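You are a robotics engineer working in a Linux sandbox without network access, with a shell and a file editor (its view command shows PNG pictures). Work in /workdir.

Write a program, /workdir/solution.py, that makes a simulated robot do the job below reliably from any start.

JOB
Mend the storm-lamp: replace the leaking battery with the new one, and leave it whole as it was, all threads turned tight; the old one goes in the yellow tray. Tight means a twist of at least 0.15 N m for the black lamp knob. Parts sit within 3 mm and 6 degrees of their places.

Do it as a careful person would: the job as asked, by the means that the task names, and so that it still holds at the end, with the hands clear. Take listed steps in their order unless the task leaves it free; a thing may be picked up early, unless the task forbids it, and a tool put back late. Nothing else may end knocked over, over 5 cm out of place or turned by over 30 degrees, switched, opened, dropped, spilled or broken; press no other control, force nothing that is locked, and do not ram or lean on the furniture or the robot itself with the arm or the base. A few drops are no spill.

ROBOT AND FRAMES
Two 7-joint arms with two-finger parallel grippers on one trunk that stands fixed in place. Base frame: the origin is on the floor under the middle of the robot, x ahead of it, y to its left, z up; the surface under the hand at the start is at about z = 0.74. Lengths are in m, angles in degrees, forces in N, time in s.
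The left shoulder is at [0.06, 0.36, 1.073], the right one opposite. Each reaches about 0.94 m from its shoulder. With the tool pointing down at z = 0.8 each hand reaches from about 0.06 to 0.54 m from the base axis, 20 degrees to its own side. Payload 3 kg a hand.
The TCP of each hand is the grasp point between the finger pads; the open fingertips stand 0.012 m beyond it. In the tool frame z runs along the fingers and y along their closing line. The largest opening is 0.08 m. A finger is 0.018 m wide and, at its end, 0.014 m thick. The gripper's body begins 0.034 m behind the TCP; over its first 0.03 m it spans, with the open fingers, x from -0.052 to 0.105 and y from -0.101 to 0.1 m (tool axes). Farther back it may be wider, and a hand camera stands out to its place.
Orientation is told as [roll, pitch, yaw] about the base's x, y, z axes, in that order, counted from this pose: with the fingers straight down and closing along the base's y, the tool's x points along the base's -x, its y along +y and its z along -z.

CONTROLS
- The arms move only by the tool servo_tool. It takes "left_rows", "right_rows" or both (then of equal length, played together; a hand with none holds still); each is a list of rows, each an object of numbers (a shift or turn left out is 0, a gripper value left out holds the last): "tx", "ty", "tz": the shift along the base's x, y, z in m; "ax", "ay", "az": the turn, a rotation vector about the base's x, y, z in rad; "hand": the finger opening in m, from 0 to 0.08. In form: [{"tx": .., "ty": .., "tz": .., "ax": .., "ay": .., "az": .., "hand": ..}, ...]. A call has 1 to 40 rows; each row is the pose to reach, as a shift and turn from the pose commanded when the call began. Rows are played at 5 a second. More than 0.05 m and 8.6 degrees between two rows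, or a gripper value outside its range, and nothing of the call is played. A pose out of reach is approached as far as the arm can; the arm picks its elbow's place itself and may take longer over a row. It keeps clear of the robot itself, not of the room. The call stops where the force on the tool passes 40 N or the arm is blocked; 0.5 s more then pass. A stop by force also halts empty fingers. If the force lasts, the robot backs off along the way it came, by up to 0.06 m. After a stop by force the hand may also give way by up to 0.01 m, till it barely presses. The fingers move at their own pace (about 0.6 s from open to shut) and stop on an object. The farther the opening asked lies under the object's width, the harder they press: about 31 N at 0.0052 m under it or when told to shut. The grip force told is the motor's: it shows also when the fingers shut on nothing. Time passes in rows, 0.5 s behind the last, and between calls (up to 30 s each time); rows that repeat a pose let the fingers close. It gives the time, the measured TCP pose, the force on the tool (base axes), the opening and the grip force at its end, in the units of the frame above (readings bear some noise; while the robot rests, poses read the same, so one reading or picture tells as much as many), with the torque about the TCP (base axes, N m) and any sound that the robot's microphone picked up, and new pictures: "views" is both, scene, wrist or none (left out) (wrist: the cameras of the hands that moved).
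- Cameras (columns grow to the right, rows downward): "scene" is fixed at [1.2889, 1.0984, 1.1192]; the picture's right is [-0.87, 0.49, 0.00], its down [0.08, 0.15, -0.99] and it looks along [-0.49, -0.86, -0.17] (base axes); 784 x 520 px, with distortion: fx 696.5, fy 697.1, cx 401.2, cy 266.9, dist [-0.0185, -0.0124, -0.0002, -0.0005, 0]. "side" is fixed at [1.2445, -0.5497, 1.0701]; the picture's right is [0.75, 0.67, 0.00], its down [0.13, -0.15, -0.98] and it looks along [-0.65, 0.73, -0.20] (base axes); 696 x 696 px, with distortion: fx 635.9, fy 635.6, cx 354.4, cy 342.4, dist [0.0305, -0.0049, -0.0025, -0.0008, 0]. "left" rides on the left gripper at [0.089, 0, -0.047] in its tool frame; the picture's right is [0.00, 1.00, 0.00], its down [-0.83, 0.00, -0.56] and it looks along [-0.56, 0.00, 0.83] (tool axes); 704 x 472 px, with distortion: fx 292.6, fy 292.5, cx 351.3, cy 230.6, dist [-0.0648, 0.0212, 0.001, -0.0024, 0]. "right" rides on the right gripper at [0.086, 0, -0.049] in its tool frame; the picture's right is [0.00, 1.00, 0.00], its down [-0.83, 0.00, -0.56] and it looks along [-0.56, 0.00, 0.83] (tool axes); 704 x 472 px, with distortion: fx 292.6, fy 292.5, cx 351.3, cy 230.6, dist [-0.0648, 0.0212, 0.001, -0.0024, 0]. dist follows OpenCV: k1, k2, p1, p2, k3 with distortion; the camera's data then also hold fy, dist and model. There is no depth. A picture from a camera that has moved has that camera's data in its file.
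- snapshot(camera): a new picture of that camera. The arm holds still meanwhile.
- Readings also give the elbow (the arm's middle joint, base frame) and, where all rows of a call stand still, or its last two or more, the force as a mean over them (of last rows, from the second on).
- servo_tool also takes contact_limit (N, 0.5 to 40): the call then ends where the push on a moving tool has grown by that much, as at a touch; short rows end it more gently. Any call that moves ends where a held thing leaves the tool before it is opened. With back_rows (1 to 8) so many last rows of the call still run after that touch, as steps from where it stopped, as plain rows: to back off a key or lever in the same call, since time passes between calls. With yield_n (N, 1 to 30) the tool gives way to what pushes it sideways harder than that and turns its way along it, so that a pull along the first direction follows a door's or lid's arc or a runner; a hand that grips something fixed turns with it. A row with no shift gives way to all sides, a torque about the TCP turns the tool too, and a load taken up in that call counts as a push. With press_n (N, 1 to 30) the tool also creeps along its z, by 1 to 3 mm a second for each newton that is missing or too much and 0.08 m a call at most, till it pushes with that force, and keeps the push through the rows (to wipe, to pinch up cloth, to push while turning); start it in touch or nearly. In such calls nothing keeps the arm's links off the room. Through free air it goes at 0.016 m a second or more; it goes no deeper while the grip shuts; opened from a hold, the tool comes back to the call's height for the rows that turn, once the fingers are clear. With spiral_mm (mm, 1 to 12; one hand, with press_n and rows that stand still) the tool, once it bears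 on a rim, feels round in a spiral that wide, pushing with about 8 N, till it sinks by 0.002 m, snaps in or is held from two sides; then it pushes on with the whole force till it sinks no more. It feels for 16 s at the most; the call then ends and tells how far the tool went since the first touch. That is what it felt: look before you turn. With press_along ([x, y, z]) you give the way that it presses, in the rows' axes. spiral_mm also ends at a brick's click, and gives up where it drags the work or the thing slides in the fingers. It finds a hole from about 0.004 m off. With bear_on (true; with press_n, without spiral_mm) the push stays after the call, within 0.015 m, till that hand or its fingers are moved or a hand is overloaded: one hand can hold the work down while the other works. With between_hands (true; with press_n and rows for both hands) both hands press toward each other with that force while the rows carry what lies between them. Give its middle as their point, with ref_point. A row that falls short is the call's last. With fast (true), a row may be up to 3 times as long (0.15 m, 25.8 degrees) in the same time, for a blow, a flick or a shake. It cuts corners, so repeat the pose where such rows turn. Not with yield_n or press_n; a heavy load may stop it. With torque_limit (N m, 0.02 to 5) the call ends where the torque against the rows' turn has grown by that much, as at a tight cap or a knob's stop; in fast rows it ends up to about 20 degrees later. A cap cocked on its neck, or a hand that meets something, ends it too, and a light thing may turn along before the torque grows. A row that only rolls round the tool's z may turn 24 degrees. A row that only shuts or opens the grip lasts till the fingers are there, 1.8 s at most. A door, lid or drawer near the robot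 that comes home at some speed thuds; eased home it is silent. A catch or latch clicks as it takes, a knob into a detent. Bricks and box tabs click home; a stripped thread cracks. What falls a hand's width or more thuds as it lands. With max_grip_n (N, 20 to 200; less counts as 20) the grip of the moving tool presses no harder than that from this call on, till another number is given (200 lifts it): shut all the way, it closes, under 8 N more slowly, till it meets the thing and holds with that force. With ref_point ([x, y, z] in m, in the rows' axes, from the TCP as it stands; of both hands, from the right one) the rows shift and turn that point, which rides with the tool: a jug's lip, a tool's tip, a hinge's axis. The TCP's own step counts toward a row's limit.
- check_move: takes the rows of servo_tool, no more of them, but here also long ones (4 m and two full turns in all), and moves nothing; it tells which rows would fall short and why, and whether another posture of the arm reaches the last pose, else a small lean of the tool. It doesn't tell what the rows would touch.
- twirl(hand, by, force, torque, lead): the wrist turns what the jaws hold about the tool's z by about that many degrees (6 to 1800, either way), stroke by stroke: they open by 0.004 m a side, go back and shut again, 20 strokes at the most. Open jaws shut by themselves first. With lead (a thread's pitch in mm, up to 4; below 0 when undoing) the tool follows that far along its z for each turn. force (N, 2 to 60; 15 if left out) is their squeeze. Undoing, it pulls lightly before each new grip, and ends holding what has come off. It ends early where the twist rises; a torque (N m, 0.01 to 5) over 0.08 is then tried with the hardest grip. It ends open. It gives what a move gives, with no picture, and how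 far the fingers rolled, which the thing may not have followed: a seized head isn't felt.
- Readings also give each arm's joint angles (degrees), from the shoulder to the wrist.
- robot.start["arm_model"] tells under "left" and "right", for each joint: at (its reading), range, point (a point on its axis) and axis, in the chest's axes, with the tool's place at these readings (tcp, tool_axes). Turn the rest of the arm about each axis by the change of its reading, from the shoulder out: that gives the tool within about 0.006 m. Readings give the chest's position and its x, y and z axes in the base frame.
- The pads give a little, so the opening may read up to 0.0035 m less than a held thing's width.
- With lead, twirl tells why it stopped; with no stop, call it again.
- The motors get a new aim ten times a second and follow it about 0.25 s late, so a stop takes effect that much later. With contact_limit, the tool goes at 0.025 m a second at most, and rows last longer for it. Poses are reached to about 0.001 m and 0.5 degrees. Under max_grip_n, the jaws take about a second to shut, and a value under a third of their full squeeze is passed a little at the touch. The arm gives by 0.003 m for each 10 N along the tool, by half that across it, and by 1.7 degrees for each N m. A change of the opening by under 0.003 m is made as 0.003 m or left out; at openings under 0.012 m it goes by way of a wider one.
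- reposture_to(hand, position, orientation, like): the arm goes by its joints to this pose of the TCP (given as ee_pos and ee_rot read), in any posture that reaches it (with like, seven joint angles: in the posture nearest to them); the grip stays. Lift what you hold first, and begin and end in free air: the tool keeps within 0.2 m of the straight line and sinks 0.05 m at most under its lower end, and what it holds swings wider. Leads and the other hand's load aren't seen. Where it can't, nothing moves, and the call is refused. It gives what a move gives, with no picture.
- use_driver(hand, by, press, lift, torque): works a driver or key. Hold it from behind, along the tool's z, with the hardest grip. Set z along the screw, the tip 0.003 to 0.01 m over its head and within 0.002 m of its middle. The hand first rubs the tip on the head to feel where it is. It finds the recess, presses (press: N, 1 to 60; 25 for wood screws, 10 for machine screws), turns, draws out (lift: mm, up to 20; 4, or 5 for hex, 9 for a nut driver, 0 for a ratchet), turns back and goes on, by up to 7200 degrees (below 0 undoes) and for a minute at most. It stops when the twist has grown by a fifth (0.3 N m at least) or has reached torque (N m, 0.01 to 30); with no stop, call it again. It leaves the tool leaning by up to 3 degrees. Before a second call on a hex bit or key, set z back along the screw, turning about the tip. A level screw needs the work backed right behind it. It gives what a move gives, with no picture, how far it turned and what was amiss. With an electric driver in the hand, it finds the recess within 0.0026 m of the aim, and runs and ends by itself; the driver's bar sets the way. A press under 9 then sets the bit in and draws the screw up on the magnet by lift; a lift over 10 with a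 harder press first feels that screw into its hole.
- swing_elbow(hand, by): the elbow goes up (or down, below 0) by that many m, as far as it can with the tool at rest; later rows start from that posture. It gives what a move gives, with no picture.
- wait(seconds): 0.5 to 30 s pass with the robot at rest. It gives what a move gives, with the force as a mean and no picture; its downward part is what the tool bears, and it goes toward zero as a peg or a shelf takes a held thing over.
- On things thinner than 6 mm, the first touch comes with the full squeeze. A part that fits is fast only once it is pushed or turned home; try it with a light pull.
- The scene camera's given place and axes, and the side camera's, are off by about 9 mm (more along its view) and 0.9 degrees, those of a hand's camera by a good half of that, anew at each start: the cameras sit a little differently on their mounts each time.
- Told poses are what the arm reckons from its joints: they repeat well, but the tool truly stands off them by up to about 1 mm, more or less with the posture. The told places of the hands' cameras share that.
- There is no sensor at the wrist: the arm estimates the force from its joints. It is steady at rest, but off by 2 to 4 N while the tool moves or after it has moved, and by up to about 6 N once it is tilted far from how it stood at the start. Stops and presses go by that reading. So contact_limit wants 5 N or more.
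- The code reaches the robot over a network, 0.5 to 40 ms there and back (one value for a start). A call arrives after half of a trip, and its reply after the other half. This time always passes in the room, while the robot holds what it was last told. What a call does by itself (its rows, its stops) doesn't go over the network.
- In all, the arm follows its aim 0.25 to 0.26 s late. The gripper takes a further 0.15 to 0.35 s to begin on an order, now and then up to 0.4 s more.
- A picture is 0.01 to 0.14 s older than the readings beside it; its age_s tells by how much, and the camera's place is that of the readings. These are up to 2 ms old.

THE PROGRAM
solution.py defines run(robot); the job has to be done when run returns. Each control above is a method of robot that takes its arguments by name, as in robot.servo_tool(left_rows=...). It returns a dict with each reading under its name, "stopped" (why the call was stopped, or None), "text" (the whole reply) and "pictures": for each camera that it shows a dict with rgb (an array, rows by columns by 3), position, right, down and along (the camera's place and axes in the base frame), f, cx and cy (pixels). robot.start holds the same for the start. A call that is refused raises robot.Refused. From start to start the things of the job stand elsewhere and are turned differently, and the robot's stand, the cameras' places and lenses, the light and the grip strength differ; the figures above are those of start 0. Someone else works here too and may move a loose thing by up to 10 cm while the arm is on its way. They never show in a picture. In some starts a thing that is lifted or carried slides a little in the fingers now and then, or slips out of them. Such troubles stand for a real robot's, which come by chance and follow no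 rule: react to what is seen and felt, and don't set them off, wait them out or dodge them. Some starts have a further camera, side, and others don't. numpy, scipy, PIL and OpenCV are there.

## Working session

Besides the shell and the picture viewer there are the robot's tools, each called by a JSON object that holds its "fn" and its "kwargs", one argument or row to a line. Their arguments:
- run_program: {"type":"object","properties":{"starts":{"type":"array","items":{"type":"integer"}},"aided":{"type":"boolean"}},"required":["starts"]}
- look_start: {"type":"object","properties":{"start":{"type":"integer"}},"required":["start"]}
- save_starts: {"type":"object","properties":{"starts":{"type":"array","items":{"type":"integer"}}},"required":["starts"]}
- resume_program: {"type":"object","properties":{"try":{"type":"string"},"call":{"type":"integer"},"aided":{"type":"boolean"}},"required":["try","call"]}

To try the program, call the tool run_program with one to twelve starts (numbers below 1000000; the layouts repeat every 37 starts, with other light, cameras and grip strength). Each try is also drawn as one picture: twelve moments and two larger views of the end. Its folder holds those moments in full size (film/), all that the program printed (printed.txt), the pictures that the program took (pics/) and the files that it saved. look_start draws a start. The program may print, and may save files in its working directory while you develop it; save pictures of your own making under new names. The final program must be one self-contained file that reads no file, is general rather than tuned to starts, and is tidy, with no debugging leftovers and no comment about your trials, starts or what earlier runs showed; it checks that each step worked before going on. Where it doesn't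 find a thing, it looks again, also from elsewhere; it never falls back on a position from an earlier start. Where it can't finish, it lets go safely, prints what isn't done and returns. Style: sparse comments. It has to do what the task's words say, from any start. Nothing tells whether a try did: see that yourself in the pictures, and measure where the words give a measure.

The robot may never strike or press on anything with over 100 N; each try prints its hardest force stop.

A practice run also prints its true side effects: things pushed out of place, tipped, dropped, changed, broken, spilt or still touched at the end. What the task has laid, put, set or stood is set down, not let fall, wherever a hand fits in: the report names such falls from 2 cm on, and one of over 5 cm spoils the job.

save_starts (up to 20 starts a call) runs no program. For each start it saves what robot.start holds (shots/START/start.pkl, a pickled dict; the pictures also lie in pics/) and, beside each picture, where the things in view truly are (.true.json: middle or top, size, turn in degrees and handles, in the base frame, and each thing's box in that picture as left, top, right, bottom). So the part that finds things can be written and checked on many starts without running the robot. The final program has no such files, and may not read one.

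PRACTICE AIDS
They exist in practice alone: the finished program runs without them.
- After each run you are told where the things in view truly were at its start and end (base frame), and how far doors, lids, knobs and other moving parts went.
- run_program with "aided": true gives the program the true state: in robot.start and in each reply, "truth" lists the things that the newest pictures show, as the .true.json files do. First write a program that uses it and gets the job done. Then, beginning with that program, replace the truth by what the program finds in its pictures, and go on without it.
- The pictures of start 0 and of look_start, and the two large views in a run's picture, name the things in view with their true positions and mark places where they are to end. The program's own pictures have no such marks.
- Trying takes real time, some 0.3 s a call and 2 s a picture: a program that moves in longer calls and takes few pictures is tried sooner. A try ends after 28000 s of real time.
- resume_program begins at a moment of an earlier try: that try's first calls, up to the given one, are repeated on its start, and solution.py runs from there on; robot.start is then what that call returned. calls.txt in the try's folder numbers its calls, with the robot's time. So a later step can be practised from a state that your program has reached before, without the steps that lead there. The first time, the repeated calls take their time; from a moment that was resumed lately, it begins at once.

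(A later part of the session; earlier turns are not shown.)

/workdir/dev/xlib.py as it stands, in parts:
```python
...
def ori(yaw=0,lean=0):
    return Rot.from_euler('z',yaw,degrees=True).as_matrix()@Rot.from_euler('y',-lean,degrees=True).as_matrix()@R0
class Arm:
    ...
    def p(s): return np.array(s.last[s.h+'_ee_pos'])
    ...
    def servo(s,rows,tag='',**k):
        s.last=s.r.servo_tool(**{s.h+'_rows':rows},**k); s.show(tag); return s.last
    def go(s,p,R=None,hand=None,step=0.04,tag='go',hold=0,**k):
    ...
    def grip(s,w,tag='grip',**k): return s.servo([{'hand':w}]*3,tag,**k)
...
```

```bash
cd /workdir; d=$(ls -d runs/* | tail -1); grep -v '^ *\["stopped' $d/printed.txt | cut -c1-200 | head -30
```

```text
on t 557.6 p [0.6902, -0.1374, 0.9344] r [0.0, 0.0, 90.0] F [0.1, 1.1, 2.4] T [0.04, -0.11, -0.03] o 0.0275 g 26.9 stop stopped in row 8 (right hand): the force on the tool changed by as much as was a
      [([0.69, -0.137, 0.831], -49.0, 0), ([0.69, -0.137, 0.929], -153.0, 0)]
cw0 t 559.8 p [0.6905, -0.1376, 0.9343] r [-0.1, -0.1, 28.4] F [0.6, 0.0, 2.4] T [0.08, -0.13, 0.08] o 0.0275 g 27.1 stop stopped in row 5 (right hand): the torque grew by the amount asked; the comman
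      ['stopped in row 5 (right hand): the torque grew by the amount asked; the commanded pose is now the measured one']
      [([0.69, -0.137, 0.831], -49.0, 0), ([0.69, -0.137, 0.929], 145.0, 0)]
cw1 t 568.6 p [0.6898, -0.1373, 0.9341] r [0.2, -0.2, -1.5] F [-0.3, -1.2, 1.4] T [-0.1, -0.07, 0.07] o 0.028 g 26.9 stop stopped in row 8 (right hand): the torque grew by the amount asked; the comman
      ['stopped in row 8 (right hand): the torque grew by the amount asked; the commanded pose is now the measured one']
      [([0.69, -0.137, 0.831], -49.0, 0), ([0.69, -0.137, 0.929], 54.0, 0)]
cw2 t 579.6 p [0.6907, -0.1378, 0.9331] r [0.2, -0.4, -60.5] F [0.0, -0.3, 5.0] T [-0.15, 0.0, -0.04] o 0.028 g 26.8 stop None
      [([0.69, -0.137, 0.831], -49.0, 0), ([0.69, -0.137, 0.929], -96.0, 0)]
cw3 t 590.5 p [0.6904, -0.1371, 0.9332] r [0.2, 0.0, -60.7] F [0.3, 0.2, 0.2] T [0.1, 0.0, -0.05] o 0.0278 g 27.1 stop None
      [([0.69, -0.137, 0.831], -49.0, 0), ([0.69, -0.137, 0.928], 113.0, 0)]
cw4 t 601.8 p [0.6904, -0.1376, 0.9327] r [0.2, 0.0, -60.2] F [3.4, 2.3, 2.4] T [0.1, 0.13, -0.01] o 0.0278 g 27.0 stop None
cw5 t 611.6 p [0.69, -0.1382, 0.9322] r [0.2, -0.3, 50.8] F [2.2, -1.8, 0.2] T [0.02, 0.07, -0.03] o 0.028 g 27.0 stop stopped in row 4 (right hand): the torque grew by the amount asked; the commanded
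      ['stopped in row 4 (right hand): the torque grew by the amount asked; the commanded pose is now the measured one']
cw6 t 620.4 p [0.6906, -0.1371, 0.9317] r [0.0, 0.2, -60.3] F [1.2, -2.2, 0.7] T [-0.06, -0.13, 0.0] o 0.0278 g 26.7 stop None
cw7 t 631.7 p [0.6905, -0.1372, 0.9313] r [0.1, -0.1, -60.1] F [1.0, 0.8, 2.7] T [-0.03, -0.16, -0.04] o 0.0277 g 26.6 stop None
cw8 t 643.4 p [0.6908, -0.1374, 0.9311] r [0.4, -0.2, -60.1] F [1.0, 1.0, 1.0] T [0.06, -0.1, -0.1] o 0.0278 g 26.8 stop None
cw9 t 653.5 p [0.6903, -0.1375, 0.931] r [0.3, -0.1, 31.1] F [-0.2, -1.4, 2.0] T [0.03, -0.23, -0.03] o 0.0278 g 27.4 stop stopped in row 6 (right hand): the torque grew by the amount asked; the comma
      ['stopped in row 6 (right hand): the torque grew by the amount asked; the commanded pose is now the measured one']
step t 654.3 p [0.6903, -0.1375, 0.931] r [0.3, -0.1, 28.1] F [0.3, -1.7, 2.1] T [0.15, -0.11, 0.04] o 0.0278 g 27.3 stop None
      [([0.691, -0.137, 0.831], -51.0, 0), ([0.691, -0.137, 0.926], 132.0, 0)]
step t 655.1 p [0.6903, -0.1374, 0.931] r [0.3, -0.1, 25.0] F [1.8, -0.9, 2.1] T [0.16, 0.08, 0.02] o 0.0278 g 26.3 stop None
      [([0.691, -0.137, 0.831], -51.0, 0), ([0.691, -0.137, 0.926], 129.0, 0)]
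step t 655.9 p [0.6903, -0.1374, 0.9309] r [0.3, -0.2, 22.0] F [1.3, 0.2, 1.2] T [0.04, -0.05, 0.04] o 0.0278 g 26.9 stop None
      [([0.691, -0.137, 0.831], -51.0, 0), ([0.691, -0.137, 0.926], 126.0, 0)]
step t 656.7 p [0.6902, -0.1372, 0.9308] r [0.3, -0.2, 18.9] F [0.7, 1.2, 1.7] T [-0.11, 0.0, 0.0] o 0.0278 g 27.5 stop None
      [([0.691, -0.137, 0.831], -51.0, 0), ([0.691, -0.137, 0.926], 123.0, 0)]
step t 657.5 p [0.6902, -0.1372, 0.9308] r [0.3, -0.2, 15.9] F [0.5, -1.6, 1.9] T [0.23, -0.08, 0.01] o 0.0278 g 27.2 stop None
      [([0.691, -0.137, 0.831], -51.0, 0), ([0.691, -0.137, 0.926], 120.0, 0)]
```

```bash
cd /workdir; tail -1 runs/014_start7/calls.txt
cat > dev/e12.py <<'E'
def run(robot):
    a=Arm(robot,'right')
    a.last=robot.wait(seconds=0.5)
    a.show=lambda tag='',full=False: None
    L=np.array([0.6907,-0.1372]); R=ori(90)
    def tt():
        r=robot.snapshot(camera='right')
        return [(x['centre'],x['yaw']) for x in r['truth'] if any(k in x['name'] for k in ('base','knob','hood'))]
    y0=None
    for i in range(9):
        z=a.p[2]
        a.grip(0.04,tag='go'); a.go([L[0],L[1],z],R); a.go([L[0],L[1],z],R); a.grip(0,tag='go')
        n=1 if i<3 else 6
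        for j in range(n):
            ang=np.radians(150/n); m=10 if n==1 else 2
            a.servo([dict(az=-ang*(k+1)/m,tz=-0.001*150/n/360*(k+1)/m) for k in range(m)])
            t=tt()
            print(i,j,a.last['right_ee_rot'][2],a.p[2],'Tz',a.last['right_wrist_torque'][2],'Fz',a.last['right_force'][2],t[0],t[1][1],t[2][0][2],t[2][1])
            if y0 is None: y0=t[0][1]
            if abs(t[0][1]-y0)>8: return
E
cat dev/xlib.py dev/e12.py > solution.py
```

```text
386 663.1 s snapshot
```

{"fn": "resume_program", "kwargs": {
  "try": "014_start7",
  "call": 385,
  "aided": true
}}

```text
start 7: the program ran to its end; ended at 751 s after 81 calls; force stops 0; side effects: sl knob is still touched; picture: runs/015_start7/film.png
truly, at the start (base frame, m): storm lamp base middle [0.691, -0.134, 0.831], turned -57.0 degrees; new battery middle [0.818, -0.343, 0.757], turned 2.0 degrees; red lamp housing middle [0.691, -0.134, 0.816], turned -57.0 degrees; frosted lamp globe middle [0.691, -0.134, 0.845], turned -57.0 degrees; red lamp hood middle [0.691, -0.134, 0.893], turned -57.0 degrees; black lamp knob middle [0.691, -0.134, 0.923], turned -57.0 degrees; scrap top [0.759, 0.115, 0.744], turned -100.0 degrees; battery board middle [0.761, -0.499, 0.744], turned -51.0 degrees
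truly, at the end (base frame, m): storm lamp base middle [0.691, -0.137, 0.831], turned -82.0 degrees; new battery middle [0.818, -0.343, 0.757], turned 2.0 degrees; red lamp housing middle [0.69, -0.137, 0.816], turned -79.0 degrees; frosted lamp globe middle [0.69, -0.137, 0.846], turned -82.0 degrees; red lamp hood middle [0.69, -0.136, 0.893], turned -80.0 degrees; black lamp knob middle [0.691, -0.137, 0.923], turned 154.0 degrees; scrap top [0.759, 0.115, 0.744], turned -100.0 degrees; yellow tray middle [0.759, 0.115, 0.751], turned -100.0 degrees; storm lamp leaflet middle [0.99, -0.221, 0.873], turned -78.0 degrees; battery board middle [0.761, -0.499, 0.744], turned -51.0 degrees
0 0 -60.1 0.9307 Tz 0.04 Fz 2.5 ([0.691, -0.137, 0.831], -52.0) -50.0 0.926 -51.0
1 0 -60.5 0.9298 Tz -0.05 Fz 0.2 ([0.691, -0.137, 0.831], -52.0) -50.0 0.925 159.0
2 0 -60.3 0.9296 Tz -0.12 Fz 2.8 ([0.691, -0.137, 0.831], -52.0) -50.0 0.925 8.0
3 0 64.8 0.9294 Tz -0.01 Fz 3.6 ([0.691, -0.137, 0.831], -52.0) -50.0 0.925 -17.0
3 1 39.6 0.9293 Tz -0.13 Fz 3.4 ([0.691, -0.137, 0.831], -52.0) -50.0 0.925 -42.0
3 2 14.7 0.9293 Tz -0.14 Fz 0.4 ([0.691, -0.137, 0.831], -52.0) -50.0 0.925 -67.0
3 3 -10.3 0.9293 Tz -0.07 Fz -1.4 ([0.691, -0.137, 0.831], -52.0) -50.0 0.925 -92.0
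3 4 -35.3 0.9293 Tz 0.03 Fz 0.0 ([0.691, -0.137, 0.831], -52.0) -50.0 0.925 -117.0
3 5 -60.2 0.9293 Tz -0.02 Fz 0.0 ([0.691, -0.137, 0.831], -52.0) -50.0 0.924 -142.0
4 0 64.7 0.9292 Tz -0.04 Fz 0.6 ([0.691, -0.137, 0.831], -52.0) -50.0 0.924 -167.0
4 1 39.7 0.9291 Tz -0.12 Fz 1.9 ([0.691, -0.137, 0.831], -52.0) -50.0 0.924 168.0
4 2 14.8 0.9291 Tz -0.05 Fz 0.4 ([0.691, -0.137, 0.831], -52.0) -50.0 0.924 144.0
4 3 -10.5 0.929 Tz 0.04 Fz 2.7 ([0.691, -0.137, 0.831], -52.0) -50.0 0.924 118.0
4 4 -35.2 0.9288 Tz -0.04 Fz 0.5 ([0.691, -0.137, 0.831], -52.0) -50.0 0.924 94.0
4 5 -60.3 0.9287 Tz 0.09 Fz 2.5 ([0.691, -0.137, 0.831], -52.0) -50.0 0.924 69.0
5 0 64.9 0.9285 Tz -0.08 Fz 0.8 ([0.691, -0.137, 0.831], -52.0) -50.0 0.924 43.0
5 1 39.9 0.9284 Tz 0.03 Fz 2.8 ([0.691, -0.137, 0.831], -52.0) -50.0 0.924 18.0
5 2 15.1 0.9285 Tz -0.04 Fz 2.0 ([0.691, -0.137, 0.831], -52.0) -50.0 0.924 -7.0
5 3 -10.3 0.9283 Tz -0.05 Fz 2.9 ([0.691, -0.137, 0.831], -52.0) -50.0 0.924 -32.0
5 4 -35.0 0.9282 Tz -0.02 Fz 1.2 ([0.691, -0.137, 0.831], -52.0) -50.0 0.924 -57.0
5 5 -60.0 0.9282 Tz -0.02 Fz 1.3 ([0.691, -0.137, 0.831], -52.0) -50.0 0.924 -82.0
6 0 65.1 0.9283 Tz 0.04 Fz -0.1 ([0.691, -0.137, 0.831], -52.0) -50.0 0.924 -107.0
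6 1 40.1 0.9281 Tz -0.08 Fz -0.5 ([0.691, -0.137, 0.831], -52.0) -50.0 0.924 -131.0
6 2 15.1 0.9281 Tz 0.14 Fz 1.3 ([0.691, -0.137, 0.831], -52.0) -50.0 0.923 -156.0
6 3 -9.9 0.928 Tz 0.03 Fz 3.4 ([0.69, -0.136, 0.831], -58.0) -57.0 0.923 179.0
6 4 -35.1 0.9279 Tz 0.0 Fz 1.3 ([0.691, -0.137, 0.831], -82.0) -80.0 0.923 154.0
```

```bash
cd /workdir; tail -6 runs/015_start7/calls.txt; cat > dev/e13.py <<'E'
def run(robot):
    a=Arm(robot,'right')
    a.last=robot.wait(seconds=0.5)
    a.show=lambda tag='',full=False: None
    def tt():
        r=robot.snapshot(camera='right')
        return [(x['centre'],x['yaw']) for x in r['truth'] if any(k in x['name'] for k in ('base','knob','hood'))]
    def rep(tag):
        T=a.last['right_wrist_torque'][2]; tx=[x for x in a.last['text'].split('\n') if not x.startswith(('t:','left','right','chest'))]
        w=robot.wait(seconds=2); t=tt()
        print(tag,a.last['right_ee_rot'][2],a.p[2],'Tz',T,w['right_wrist_torque'][2],'Fz',w['right_force'][2],t[0],t[1][1],t[2][0][2],t[2][1],'rel',t[2][1]-t[0][1],tx)
        return t[0][1]
    y0=rep('0')
    a.servo([{}]*10,press_n=20,bear_on=True); rep('press')
    for j in range(22):
        a.servo([dict(az=-np.radians(2.5)),dict(az=-np.radians(5))],press_n=20,bear_on=True)
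        y=rep(j)
        if abs(y-y0)>12: break
E
cat dev/xlib.py dev/e13.py > solution.py
```

```text
461 748.7 s servo_tool
462 748.8 s snapshot
463 749.7 s servo_tool
464 749.8 s snapshot
465 750.7 s servo_tool
466 750.7 s snapshot
```

{"fn": "resume_program", "kwargs": {
  "try": "015_start7",
  "call": 461,
  "aided": true
}}

```text
start 7: the program ran to its end; ended at 835 s after 72 calls; force stops 0; side effects: sl hood is still touched; sl knob is still touched; picture: runs/016_start7/film.png
truly, at the start (base frame, m): storm lamp base middle [0.691, -0.134, 0.831], turned -57.0 degrees; new battery middle [0.818, -0.343, 0.757], turned 2.0 degrees; red lamp housing middle [0.691, -0.134, 0.816], turned -57.0 degrees; frosted lamp globe middle [0.691, -0.134, 0.845], turned -57.0 degrees; red lamp hood middle [0.691, -0.134, 0.893], turned -57.0 degrees; black lamp knob middle [0.691, -0.134, 0.923], turned -57.0 degrees; scrap top [0.759, 0.115, 0.744], turned -100.0 degrees; battery board middle [0.761, -0.499, 0.744], turned -51.0 degrees
truly, at the end (base frame, m): storm lamp base middle [0.692, -0.134, 0.831], turned -56.0 degrees; new battery middle [0.818, -0.343, 0.757], turned 2.0 degrees; red lamp housing middle [0.691, -0.135, 0.816], turned -54.0 degrees; frosted lamp globe middle [0.691, -0.134, 0.845], turned -57.0 degrees; red lamp hood middle [0.691, -0.134, 0.893], turned -55.0 degrees; black lamp knob middle [0.692, -0.134, 0.923], turned 131.0 degrees; scrap top [0.759, 0.115, 0.744], turned -100.0 degrees; yellow tray middle [0.759, 0.115, 0.751], turned -100.0 degrees; storm lamp leaflet middle [0.99, -0.221, 0.873], turned -78.0 degrees; battery board middle [0.761, -0.499, 0.744], turned -51.0 degrees
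0 15.0 0.9279 Tz 0.04 0.01 Fz 1.0 ([0.691, -0.137, 0.831], -52.0) -50.0 0.923 -156.0 rel -104.0 []
press 14.9 0.9278 Tz -0.02 -0.02 Fz 19.0 ([0.691, -0.137, 0.831], -52.0) -50.0 0.923 -156.0 rel -104.0 []
0 10.5 0.9281 Tz 0.01 -0.08 Fz 20.2 ([0.691, -0.137, 0.831], -52.0) -50.0 0.923 -161.0 rel -109.0 []
1 5.4 0.9279 Tz 0.07 0.14 Fz 19.4 ([0.691, -0.137, 0.831], -52.0) -50.0 0.923 -166.0 rel -114.0 []
2 0.3 0.9278 Tz 0.24 0.01 Fz 20.1 ([0.691, -0.136, 0.831], -52.0) -51.0 0.923 -171.0 rel -119.0 []
3 -4.5 0.9277 Tz 0.18 0.11 Fz 19.3 ([0.691, -0.136, 0.831], -52.0) -51.0 0.923 -176.0 rel -124.0 []
4 -9.6 0.9276 Tz 0.27 0.14 Fz 19.4 ([0.691, -0.136, 0.831], -52.0) -51.0 0.923 179.0 rel 231.0 []
5 -14.3 0.9276 Tz 0.3 0.12 Fz 21.1 ([0.691, -0.136, 0.831], -52.0) -51.0 0.923 175.0 rel 227.0 []
6 -19.1 0.9271 Tz 0.39 0.03 Fz 20.0 ([0.691, -0.136, 0.831], -52.0) -51.0 0.923 170.0 rel 222.0 []
7 -24.1 0.927 Tz 0.38 0.22 Fz 20.2 ([0.691, -0.136, 0.831], -53.0) -51.0 0.923 166.0 rel 219.0 []
8 -29.0 0.9268 Tz 0.53 0.15 Fz 19.4 ([0.691, -0.136, 0.831], -53.0) -51.0 0.923 161.0 rel 214.0 []
9 -34.1 0.9265 Tz 0.46 0.23 Fz 20.0 ([0.691, -0.136, 0.831], -53.0) -52.0 0.923 160.0 rel 213.0 []
10 -39.0 0.926 Tz 0.39 0.19 Fz 20.9 ([0.692, -0.136, 0.831], -53.0) -52.0 0.923 160.0 rel 213.0 []
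11 -44.2 0.9255 Tz 0.41 0.21 Fz 19.3 ([0.691, -0.136, 0.831], -53.0) -52.0 0.923 159.0 rel 212.0 []
12 -48.9 0.9249 Tz 0.48 0.26 Fz 20.9 ([0.691, -0.136, 0.831], -53.0) -52.0 0.923 158.0 rel 211.0 []
13 -54.1 0.9246 Tz 0.47 0.29 Fz 19.1 ([0.692, -0.136, 0.831], -54.0) -52.0 0.923 156.0 rel 210.0 []
14 -59.0 0.9241 Tz 0.5 0.18 Fz 20.2 ([0.692, -0.136, 0.831], -54.0) -52.0 0.923 155.0 rel 209.0 []
15 -64.4 0.9236 Tz 0.34 0.16 Fz 18.9 ([0.692, -0.136, 0.831], -54.0) -52.0 0.923 153.0 rel 207.0 []
16 -69.2 0.9235 Tz 0.39 0.2 Fz 20.0 ([0.692, -0.135, 0.831], -54.0) -53.0 0.923 149.0 rel 203.0 []
17 -74.4 0.9232 Tz 0.43 0.23 Fz 19.8 ([0.692, -0.135, 0.831], -54.0) -53.0 0.923 144.0 rel 198.0 []
18 -79.0 0.9232 Tz 0.33 0.14 Fz 21.1 ([0.692, -0.135, 0.831], -54.0) -53.0 0.923 141.0 rel 195.0 []
19 -83.8 0.9234 Tz 0.47 0.24 Fz 18.5 ([0.692, -0.135, 0.831], -54.0) -53.0 0.923 138.0 rel 192.0 []
20 -89.0 0.9234 Tz 0.36 0.13 Fz 21.5 ([0.692, -0.135, 0.831], -55.0) -53.0 0.923 136.0 rel 191.0 []
21 -94.1 0.9234 Tz 0.47 0.24 Fz 19.5 ([0.692, -0.134, 0.831], -56.0) -55.0 0.923 131.0 rel 187.0 []
```

```bash
cd /workdir
cat > dev/kin.py <<'E'
import numpy as np
from scipy.spatial.transform import Rotation as Rot
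def unit(v): return v/np.linalg.norm(v,axis=-1,keepdims=True)
def dot(a,b): return np.sum(a*b,axis=-1)
def poe(model,q,chest):
    R=np.eye(3);t=np.zeros(3);P=[];A=[]
    for p,a,d in zip(np.array(model['point']),unit(np.array(model['axis'])),np.radians(np.array(q)-model['at'])):
        P.append(R@p+t+chest);A.append(R@a)
        r=Rot.from_rotvec(a*d).as_matrix(); t=t+R@(p-r@p); R=R@r
    return np.array(P),np.array(A),R@np.array(model['tcp'])+t+chest,R@np.array(model['tool_axes']).T
E
cat > dev/k1.py <<'E'
import sys,pickle; sys.path.insert(0,'dev')
from kin import *
np.set_printoptions(precision=4,suppress=True,linewidth=200)
st=pickle.load(open('shots/7/start.pkl','rb'))
for h in ('left','right'):
    P,A,p,R=poe(st['arm_model'][h],[0,0,0,0,0,0,0],np.array(st['chest position']))
    print(h);print(np.hstack([P,A]));print(p,R.round(3).tolist())
for f in ['008_start7/c0','011_start7/f1','003_start7/a4']:
    s=pickle.load(open(f'runs/{f}.pkl','rb'))['state']
    P,A,p,R=poe(st['arm_model']['right'],s['right_joint angles'],np.array(st['chest position']))
    print(p,s['right_ee_pos'],P[3],s['right_elbow'])
E
python3 dev/k1.py
```

```text
left
[[ 0.0601  0.3601  1.073   0.      0.     -1.    ]
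 [ 0.0601  0.3601  1.073   0.0001  1.      0.    ]
 [ 0.0601  0.3601  1.389  -0.0001  0.     -1.    ]
 [ 0.1426  0.36    1.389   0.0001  1.      0.    ]
 [ 0.0602  0.3601  1.7729 -0.0002  0.0001 -1.    ]
 [ 0.0602  0.3601  1.7729  0.      1.      0.0001]
 [-0.0278  0.36    1.88   -0.0001  0.0002 -1.    ]]
[-0.0278  0.3601  1.98  ] [[1.0, 0.0, 0.0], [-0.0, 1.0, -0.0], [-0.0, 0.0, 1.0]]
right
[[ 0.0601 -0.3599  1.073   0.      0.      1.    ]
 [ 0.0601 -0.3599  1.073  -0.0001  1.      0.    ]
 [ 0.0601 -0.3599  1.389   0.     -0.      1.    ]
 [ 0.1426 -0.3599  1.389  -0.      1.      0.    ]
 [ 0.06   -0.3599  1.7729 -0.0001 -0.      1.    ]
 [ 0.06   -0.3599  1.7729 -0.0001  1.     -0.    ]
 [-0.028  -0.36    1.8799  0.     -0.0001  1.    ]]
[-0.028  -0.36    1.9799] [[1.0, -0.0, 0.0], [0.0, 1.0, -0.0], [-0.0, 0.0, 1.0]]
[ 0.6904 -0.137   0.9999] [0.6902, -0.1375, 0.9993] [ 0.2837 -0.484   1.276 ] [0.284, -0.484, 1.2761]
[ 0.7094 -0.1579  0.7929] [0.709, -0.1585, 0.7921] [ 0.3716 -0.4577  1.0785] [0.3719, -0.4579, 1.0782]
[ 0.6907 -0.1338  0.93  ] [0.6907, -0.1335, 0.9305] [ 0.3102 -0.3735  1.2825] [0.3099, -0.373, 1.283]
```

```bash
cd /workdir; cat > dev/kin.py <<'E'
import numpy as np
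from scipy.spatial.transform import Rotation as Rot
TABLE=0.74
def unit(v): return v/np.linalg.norm(v,axis=-1,keepdims=True)
def rot(axis,deg):
    a=np.radians(np.asarray(deg,float)); c,s=np.cos(a),np.sin(a)
    i,j={'x':(1,2),'y':(2,0),'z':(0,1)}[axis]
    R=np.zeros(a.shape+(3,3)); R[...,3-i-j,3-i-j]=1
    R[...,i,i]=c;R[...,j,j]=c;R[...,i,j]=-s;R[...,j,i]=s
    return R
DOWN=np.diag([-1.,1.,-1.])
def tool(yaw,lean=0): return rot('z',yaw)@rot('y',lean)@DOWN
UP=np.array([0.0825,0,0.316]);FORE=np.array([-0.0825,0,0.384]);WR=np.array([-0.088,0,0.207])
LIM=np.array([[-164.0, 164.0], [-99.0, 99.0], [-164.0, 164.0], [6.0, 174.0], [-164.0, 164.0], [-33.0, 179.0], [-209.0, 119.0]])
class Kin:
    def __init__(s,side):
        s.S=np.array([0.06,0.36*(1 if side=='left' else -1),1.073]); s.sg=np.array([-1,1,-1,1,-1,1,-1.]) if side=='left' else np.ones(7)
    def frames(s,q):
        q=np.asarray(q)*s.sg; R=np.eye(3); F=[]
        for i,ax in enumerate('zyzyzyz'):
            R=R@rot(ax,q[...,i]); F.append(R)
        E=s.S+F[2]@UP; W=E+F[3]@FORE
        return F,E,W,W+F[5]@WR
    def ik(s,p,R,q7=np.arange(-206,117,4.)):
        R6=R@rot('z',-q7*s.sg[6]); v=p-R6@WR-s.S
        c=(np.sum(v*v,-1)-UP@UP-FORE@FORE)/(2*np.linalg.norm(UP)*np.linalg.norm(FORE))
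        q4=np.degrees(np.arccos(np.clip(c,-1,1))+np.arctan2(UP[0],UP[2])-np.arctan2(FORE[0],FORE[2]))
        v4=FORE+rot('y',-q4)@UP; v6=np.einsum('nji,nj->ni',R6,v)
        k=v4[:,2]/np.hypot(v6[:,0],v6[:,2]); ok=(c<1)&(abs(k)<1); out=[]
        for sg in (1,-1):
            q6=np.degrees(-np.arctan2(v6[:,0],v6[:,2])+sg*np.arccos(np.clip(k,-1,1))); q6=(q6+90)%360-90
            v5=np.einsum('nij,nj->ni',rot('y',q6),v6)
            q5=(np.degrees(np.arctan2(v4[:,1],v4[:,0])-np.arctan2(v5[:,1],v5[:,0]))+180)%360-180
            M=R6@rot('y',-q6)@rot('z',-q5)@rot('y',-q4)
            f=np.where(M[:,0,2]>=0,1.,-1.)
            q1=np.degrees(np.arctan2(f*M[:,1,2],f*M[:,0,2])); q2=f*np.degrees(np.arccos(np.clip(M[:,2,2],-1,1))); q3=np.degrees(np.arctan2(f*M[:,2,1],-f*M[:,2,0]))
            q=np.stack([q1,q2,q3,q4,q5,q6,q7*s.sg[6]],-1)*s.sg
            out.append(q[ok&np.all((q>LIM[:,0]+3)&(q<LIM[:,1]-3),-1)])
        return np.concatenate(out)
    def spheres(s,q):
        F,E,W,p=s.frames(q); C=[];Rr=[]
        def add(o,R,pts):
            for x,y,z,r in pts: C.append(o+R@np.array([x,y,z])); Rr.append(r)
        add(s.S,F[2],[(0,0,.12,.065),(0,0,.2,.065),(.03,0,.26,.07)])
        add(E,F[3],[(0,-.055,0,.062),(0,.055,0,.062),(-.045,0,.04,.07)])
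        add(W,F[4],[(0,0,-.30,.065),(0,0,-.25,.063),(0,0,-.2,.055)]+[(0,sg*y,z,r) for sg in (1,-1) for y,z,r in [(.04,-.17,.04),(.065,-.125,.035),(.08,-.08,.035),(.075,-.04,.045),(.07,0,.058)]]+[(0,0,0,.058)])
        add(W,F[5],[(-.045,0,0,.055),(-.088,0,-.02,.055),(-.088,0,.04,.05),(-.088,0,.08,.05)])
        return np.stack(C,-2),np.array(Rr)
def leaf_sdf(P,x,y,yaw):
    f=np.array([np.sin(np.radians(yaw)),-np.cos(np.radians(yaw))]); d=P[...,:2]-[x,y]
    u=d@f; w=abs(d@[-f[1],f[0]])-0.21; z=P[...,2]-TABLE
    V=np.array([[.0965,0],[-.056,.265],[-.0965,0]]); Q=np.stack([u,z],-1); ds=[];ins=True
    for a,b in zip(V,np.roll(V,-1,0)):
        e=b-a; t=np.clip((Q-a)@e/(e@e),0,1); ds.append(np.linalg.norm(Q-a-t[...,None]*e,axis=-1)); ins=ins&(e[0]*(Q-a)[...,1]-e[1]*(Q-a)[...,0]>0)
    d2=np.where(ins,-1,1)*np.min(ds,0)
    return np.hypot(np.maximum(d2,0),np.maximum(w,0))+np.minimum(np.maximum(d2,w),0)
E
cat > dev/k2.py <<'E'
import sys,pickle,json,glob; sys.path.insert(0,'dev')
from kin import *
np.set_printoptions(precision=4,suppress=True,linewidth=200)
def things(s):
    th={}
    for f in glob.glob(f'shots/{s}/pics/*.true.json'):
        for t in json.load(open(f))['things']: th[t['name']]=t
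    return th
def best(K,p,R,lf,minq4=36):
    q=K.ik(np.array(p),R); q=q[q[:,3]>minq4]
    if not len(q): return None
    C,r=K.spheres(q); c=(leaf_sdf(C,*lf)-r).min(-1)
    return c.max()
def ch(v):
    if v is None: return ' '
    return 'x' if v<0 else str(min(9,int(v*100)))
if __name__=='__main__':
  K=Kin('left'); q=np.array([3.6,-24.9,3.7,146.1,1.8,58.8,6.0]); F,E,W,p=K.frames(q); print(p,E,K.ik(p,F[6],np.array([6.])))
  az=np.arange(-180,180,10)
  print(' '*30,'knob | housing cam-top 38, az -180..170 | battery az')
  for s in range(37):
    th=things(s)
    if 'storm lamp leaflet' not in th or th['storm lamp leaflet']['centre'][0]>0.8: continue
    L=th['storm lamp base']['centre']; lf=th['storm lamp leaflet']; lf=(lf['centre'][0],lf['centre'][1],lf['yaw'])
    row=''
    for a in az:
        v=[best(K,[L[0],L[1],z],tool(a,38),lf) for z in (0.859,1.025)]
        row+=ch(None if None in v else min(v))
    row2=''
    for a in az:
        d=0.027*np.array([np.cos(np.radians(a)),np.sin(np.radians(a))])
        row2+=ch(best(K,[L[0]+d[0],L[1]+d[1],0.792],tool(a+180,-35),lf))
    q=K.ik(np.array([L[0],L[1],0.945]),tool(-20)); q2=K.ik(np.array([L[0],L[1],0.96]),tool(-20))
    print(f"{s:2d} {L[0]:.2f},{L[1]:.2f} y{th['storm lamp base']['yaw']:4.0f} q4max {q[:,3].max() if len(q) else 0:3.0f} {q2[:,3].max() if len(q2) else 0:3.0f}",ch(best(K,[L[0],L[1],0.91],tool(-20),lf,30)),'|'+row[:18]+':'+row[18:27]+':'+row[27:]+'|'+row2[:18]+':'+row2[18:27]+':'+row2[27:]+'|')
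E
python3 dev/k2.py
```

```text
[0.4576 0.3077 1.0586] [0.0014 0.3584 1.3943] [[  3.6 -24.9   3.7 146.1   1.8  58.8   6. ]]
                               knob | housing cam-top 38, az -180..170 | battery az
 0 0.76,0.13 y  61 q4max  78  77 9 |9545567898        :      999:999864999|7111122330        :      699:998649988|
 1 0.77,0.17 y 157 q4max  79  78 9 |6xxx012456        :      999:9753xx876|22xxxxx000        :      999:7520x4322|
 2 0.83,0.17 y 108 q4max  41  39 9 |21122334          :         :776533332|xxxxx00x          :         :443210xxx|
 3 0.78,0.10 y 100 q4max  66  65 9 |xx000123          :       88:65420008x|xxxxxxxx          :       55:4210xx433|
 4 0.69,0.23 y  95 q4max 105 104 9 |5566x02457999999  : 99999999:752097655|0012xxxx01247764  :257999986:42xx43210|
 5 0.82,0.25 y 101 q4max  65  64 9 |xxxx011234        :        5:4210xxxxx|2xxxxxx0xx        :        1:1xxxxxx22|
 6 0.76,0.15 y 111 q4max  79  78 9 |6xxx012456        :      987:5430xx776|22xxxxxx0x        :      554:310xx4322|
 8 0.74,0.30 y  99 q4max  94  93 9 |9993334679999     :     9999:999743999|5556xx013442x     :     6999:996429865|
 9 0.72,0.13 y  90 q4max  90  89 9 |77112356689       :    99999:996399988|33xxx133420       :    48999:753187543|
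11 0.82,0.20 y  46 q4max  58  57 9 |001012445         :        5:432101000|xxxxxx011         :        1:10xxxxx44|
12 0.82,0.13 y  52 q4max  47  45 9 |4444444           :        7:999975444|0000001           :        3:788753100|
13 0.68,0.08 y 112 q4max  95  94 9 |55xx01356789      :  9999999:863998765|11xxxxxxxxx       :  1699998:530654321|
14 0.84,0.28 y  57 q4max  55  54 9 |454455678         :         :987654554|000012443         :         :454321100|
16 0.80,0.13 y  39 q4max  59  58 9 |xxxx0012          :       77:65430xxxx|xxxxxxxx          :       14:3210xxx33|
17 0.75,0.11 y  60 q4max  79  78 9 |9112234677        :     9999:997419999|4xxxxx0110        :     8999:9641x7554|
19 0.85,0.30 y 133 q4max  42  40 9 |766677897         :         : 99988777|322345552         :         : 57765443|
20 0.74,0.19 y 130 q4max  90  89 9 |993345689999      :    89999:998549999|66600123441       :    16999:864389766|
21 0.71,0.20 y 123 q4max  97  96 9 |8882234679999     :   999999:996499998|334xxxx0122x      :   369999:764187644|
22 0.70,0.15 y  51 q4max  97  97 9 |66x0123568999     :   999999:974298766|123xxxx0110 1     :   999999:742x54321|
25 0.84,0.21 y 134 q4max  39  35 9 |44445556          :         :899886665|00101232          :         :577654210|
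26 0.76,0.01 y 122 q4max  53  51 9 |3344456           :       99:987654433|0001122           :       57:764320xxx|
27 0.77,0.04 y  72 q4max  56  54 9 |1112234           :       99:876432211|xxxxx00           :       46:54320xx5x|
33 0.75,0.23 y  70 q4max  89  88 9 |676001345789      :     9999:754209877|223xxxx0121x      :     5776:421xx5432|
34 0.84,0.31 y 117 q4max  51  50 9 |334445678         :         :654332233|xx0112443         :         :2210xxxxx|
36 0.74,0.13 y  81 q4max  84  83 9 |9334567899        :     9999:987539999|66x0123442        :     5899:754389776|
```

```bash
cd /workdir; cat > dev/k3.py <<'E'
import sys,pickle,cv2; sys.path.insert(0,'dev')
from kin import *
def proj(pic,P):
    d=P-pic['position']; z=d@pic['along']; x=d@pic['right']/z; y=d@pic['down']/z; k=pic['dist']; r2=x*x+y*y; s=1+k[0]*r2+k[1]*r2*r2
    return np.stack([pic['f']*x*s+pic['cx'],pic['fy']*y*s+pic['cy']],-1),z
def draw(pic,st,box):
    im=np.ascontiguousarray(pic['rgb'][...,::-1]); S=2; im=cv2.resize(im,None,fx=S,fy=S,interpolation=cv2.INTER_CUBIC)
    for h in ('left','right'):
        K=Kin(h); C,r=K.spheres(np.array(st[h+'_joint angles'])); uv,z=proj(pic,C)
        for i,(u,zz,rr) in enumerate(zip(uv,z,r)):
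            col=(0,255,0) if 9<=i<14 else (0,0,255) if 14<=i<19 else (255,0,0)
            if zz>0.1: cv2.circle(im,tuple((u*S).astype(int)),int(S*pic['f']*rr/zz),col,1,cv2.LINE_AA)
    x0,y0,x1,y1=box
    return cv2.resize(im[y0*S:y1*S,x0*S:x1*S],(640,480),interpolation=cv2.INTER_AREA)
ims=[]
for s,c,b in [(10,'side',(0,0,440,330)),(24,'side',(256,0,696,330)),(12,'scene',(0,0,480,360)),(14,'scene',(320,0,720,300)),(7,'scene',(60,0,580,390))]:
    st=pickle.load(open(f'shots/{s}/start.pkl','rb')); ims.append(draw(st['pictures'][c],st,b))
d=pickle.load(open('runs/011_start7/s5.pkl','rb')); ims.append(draw(d['pic'],d['state'],(0,0,520,390)))
cv2.imwrite('dev/m.png',np.vstack([np.hstack(ims[:3]),np.hstack(ims[3:])]))
E
python3 dev/k3.py
```

```text
(no output)
```

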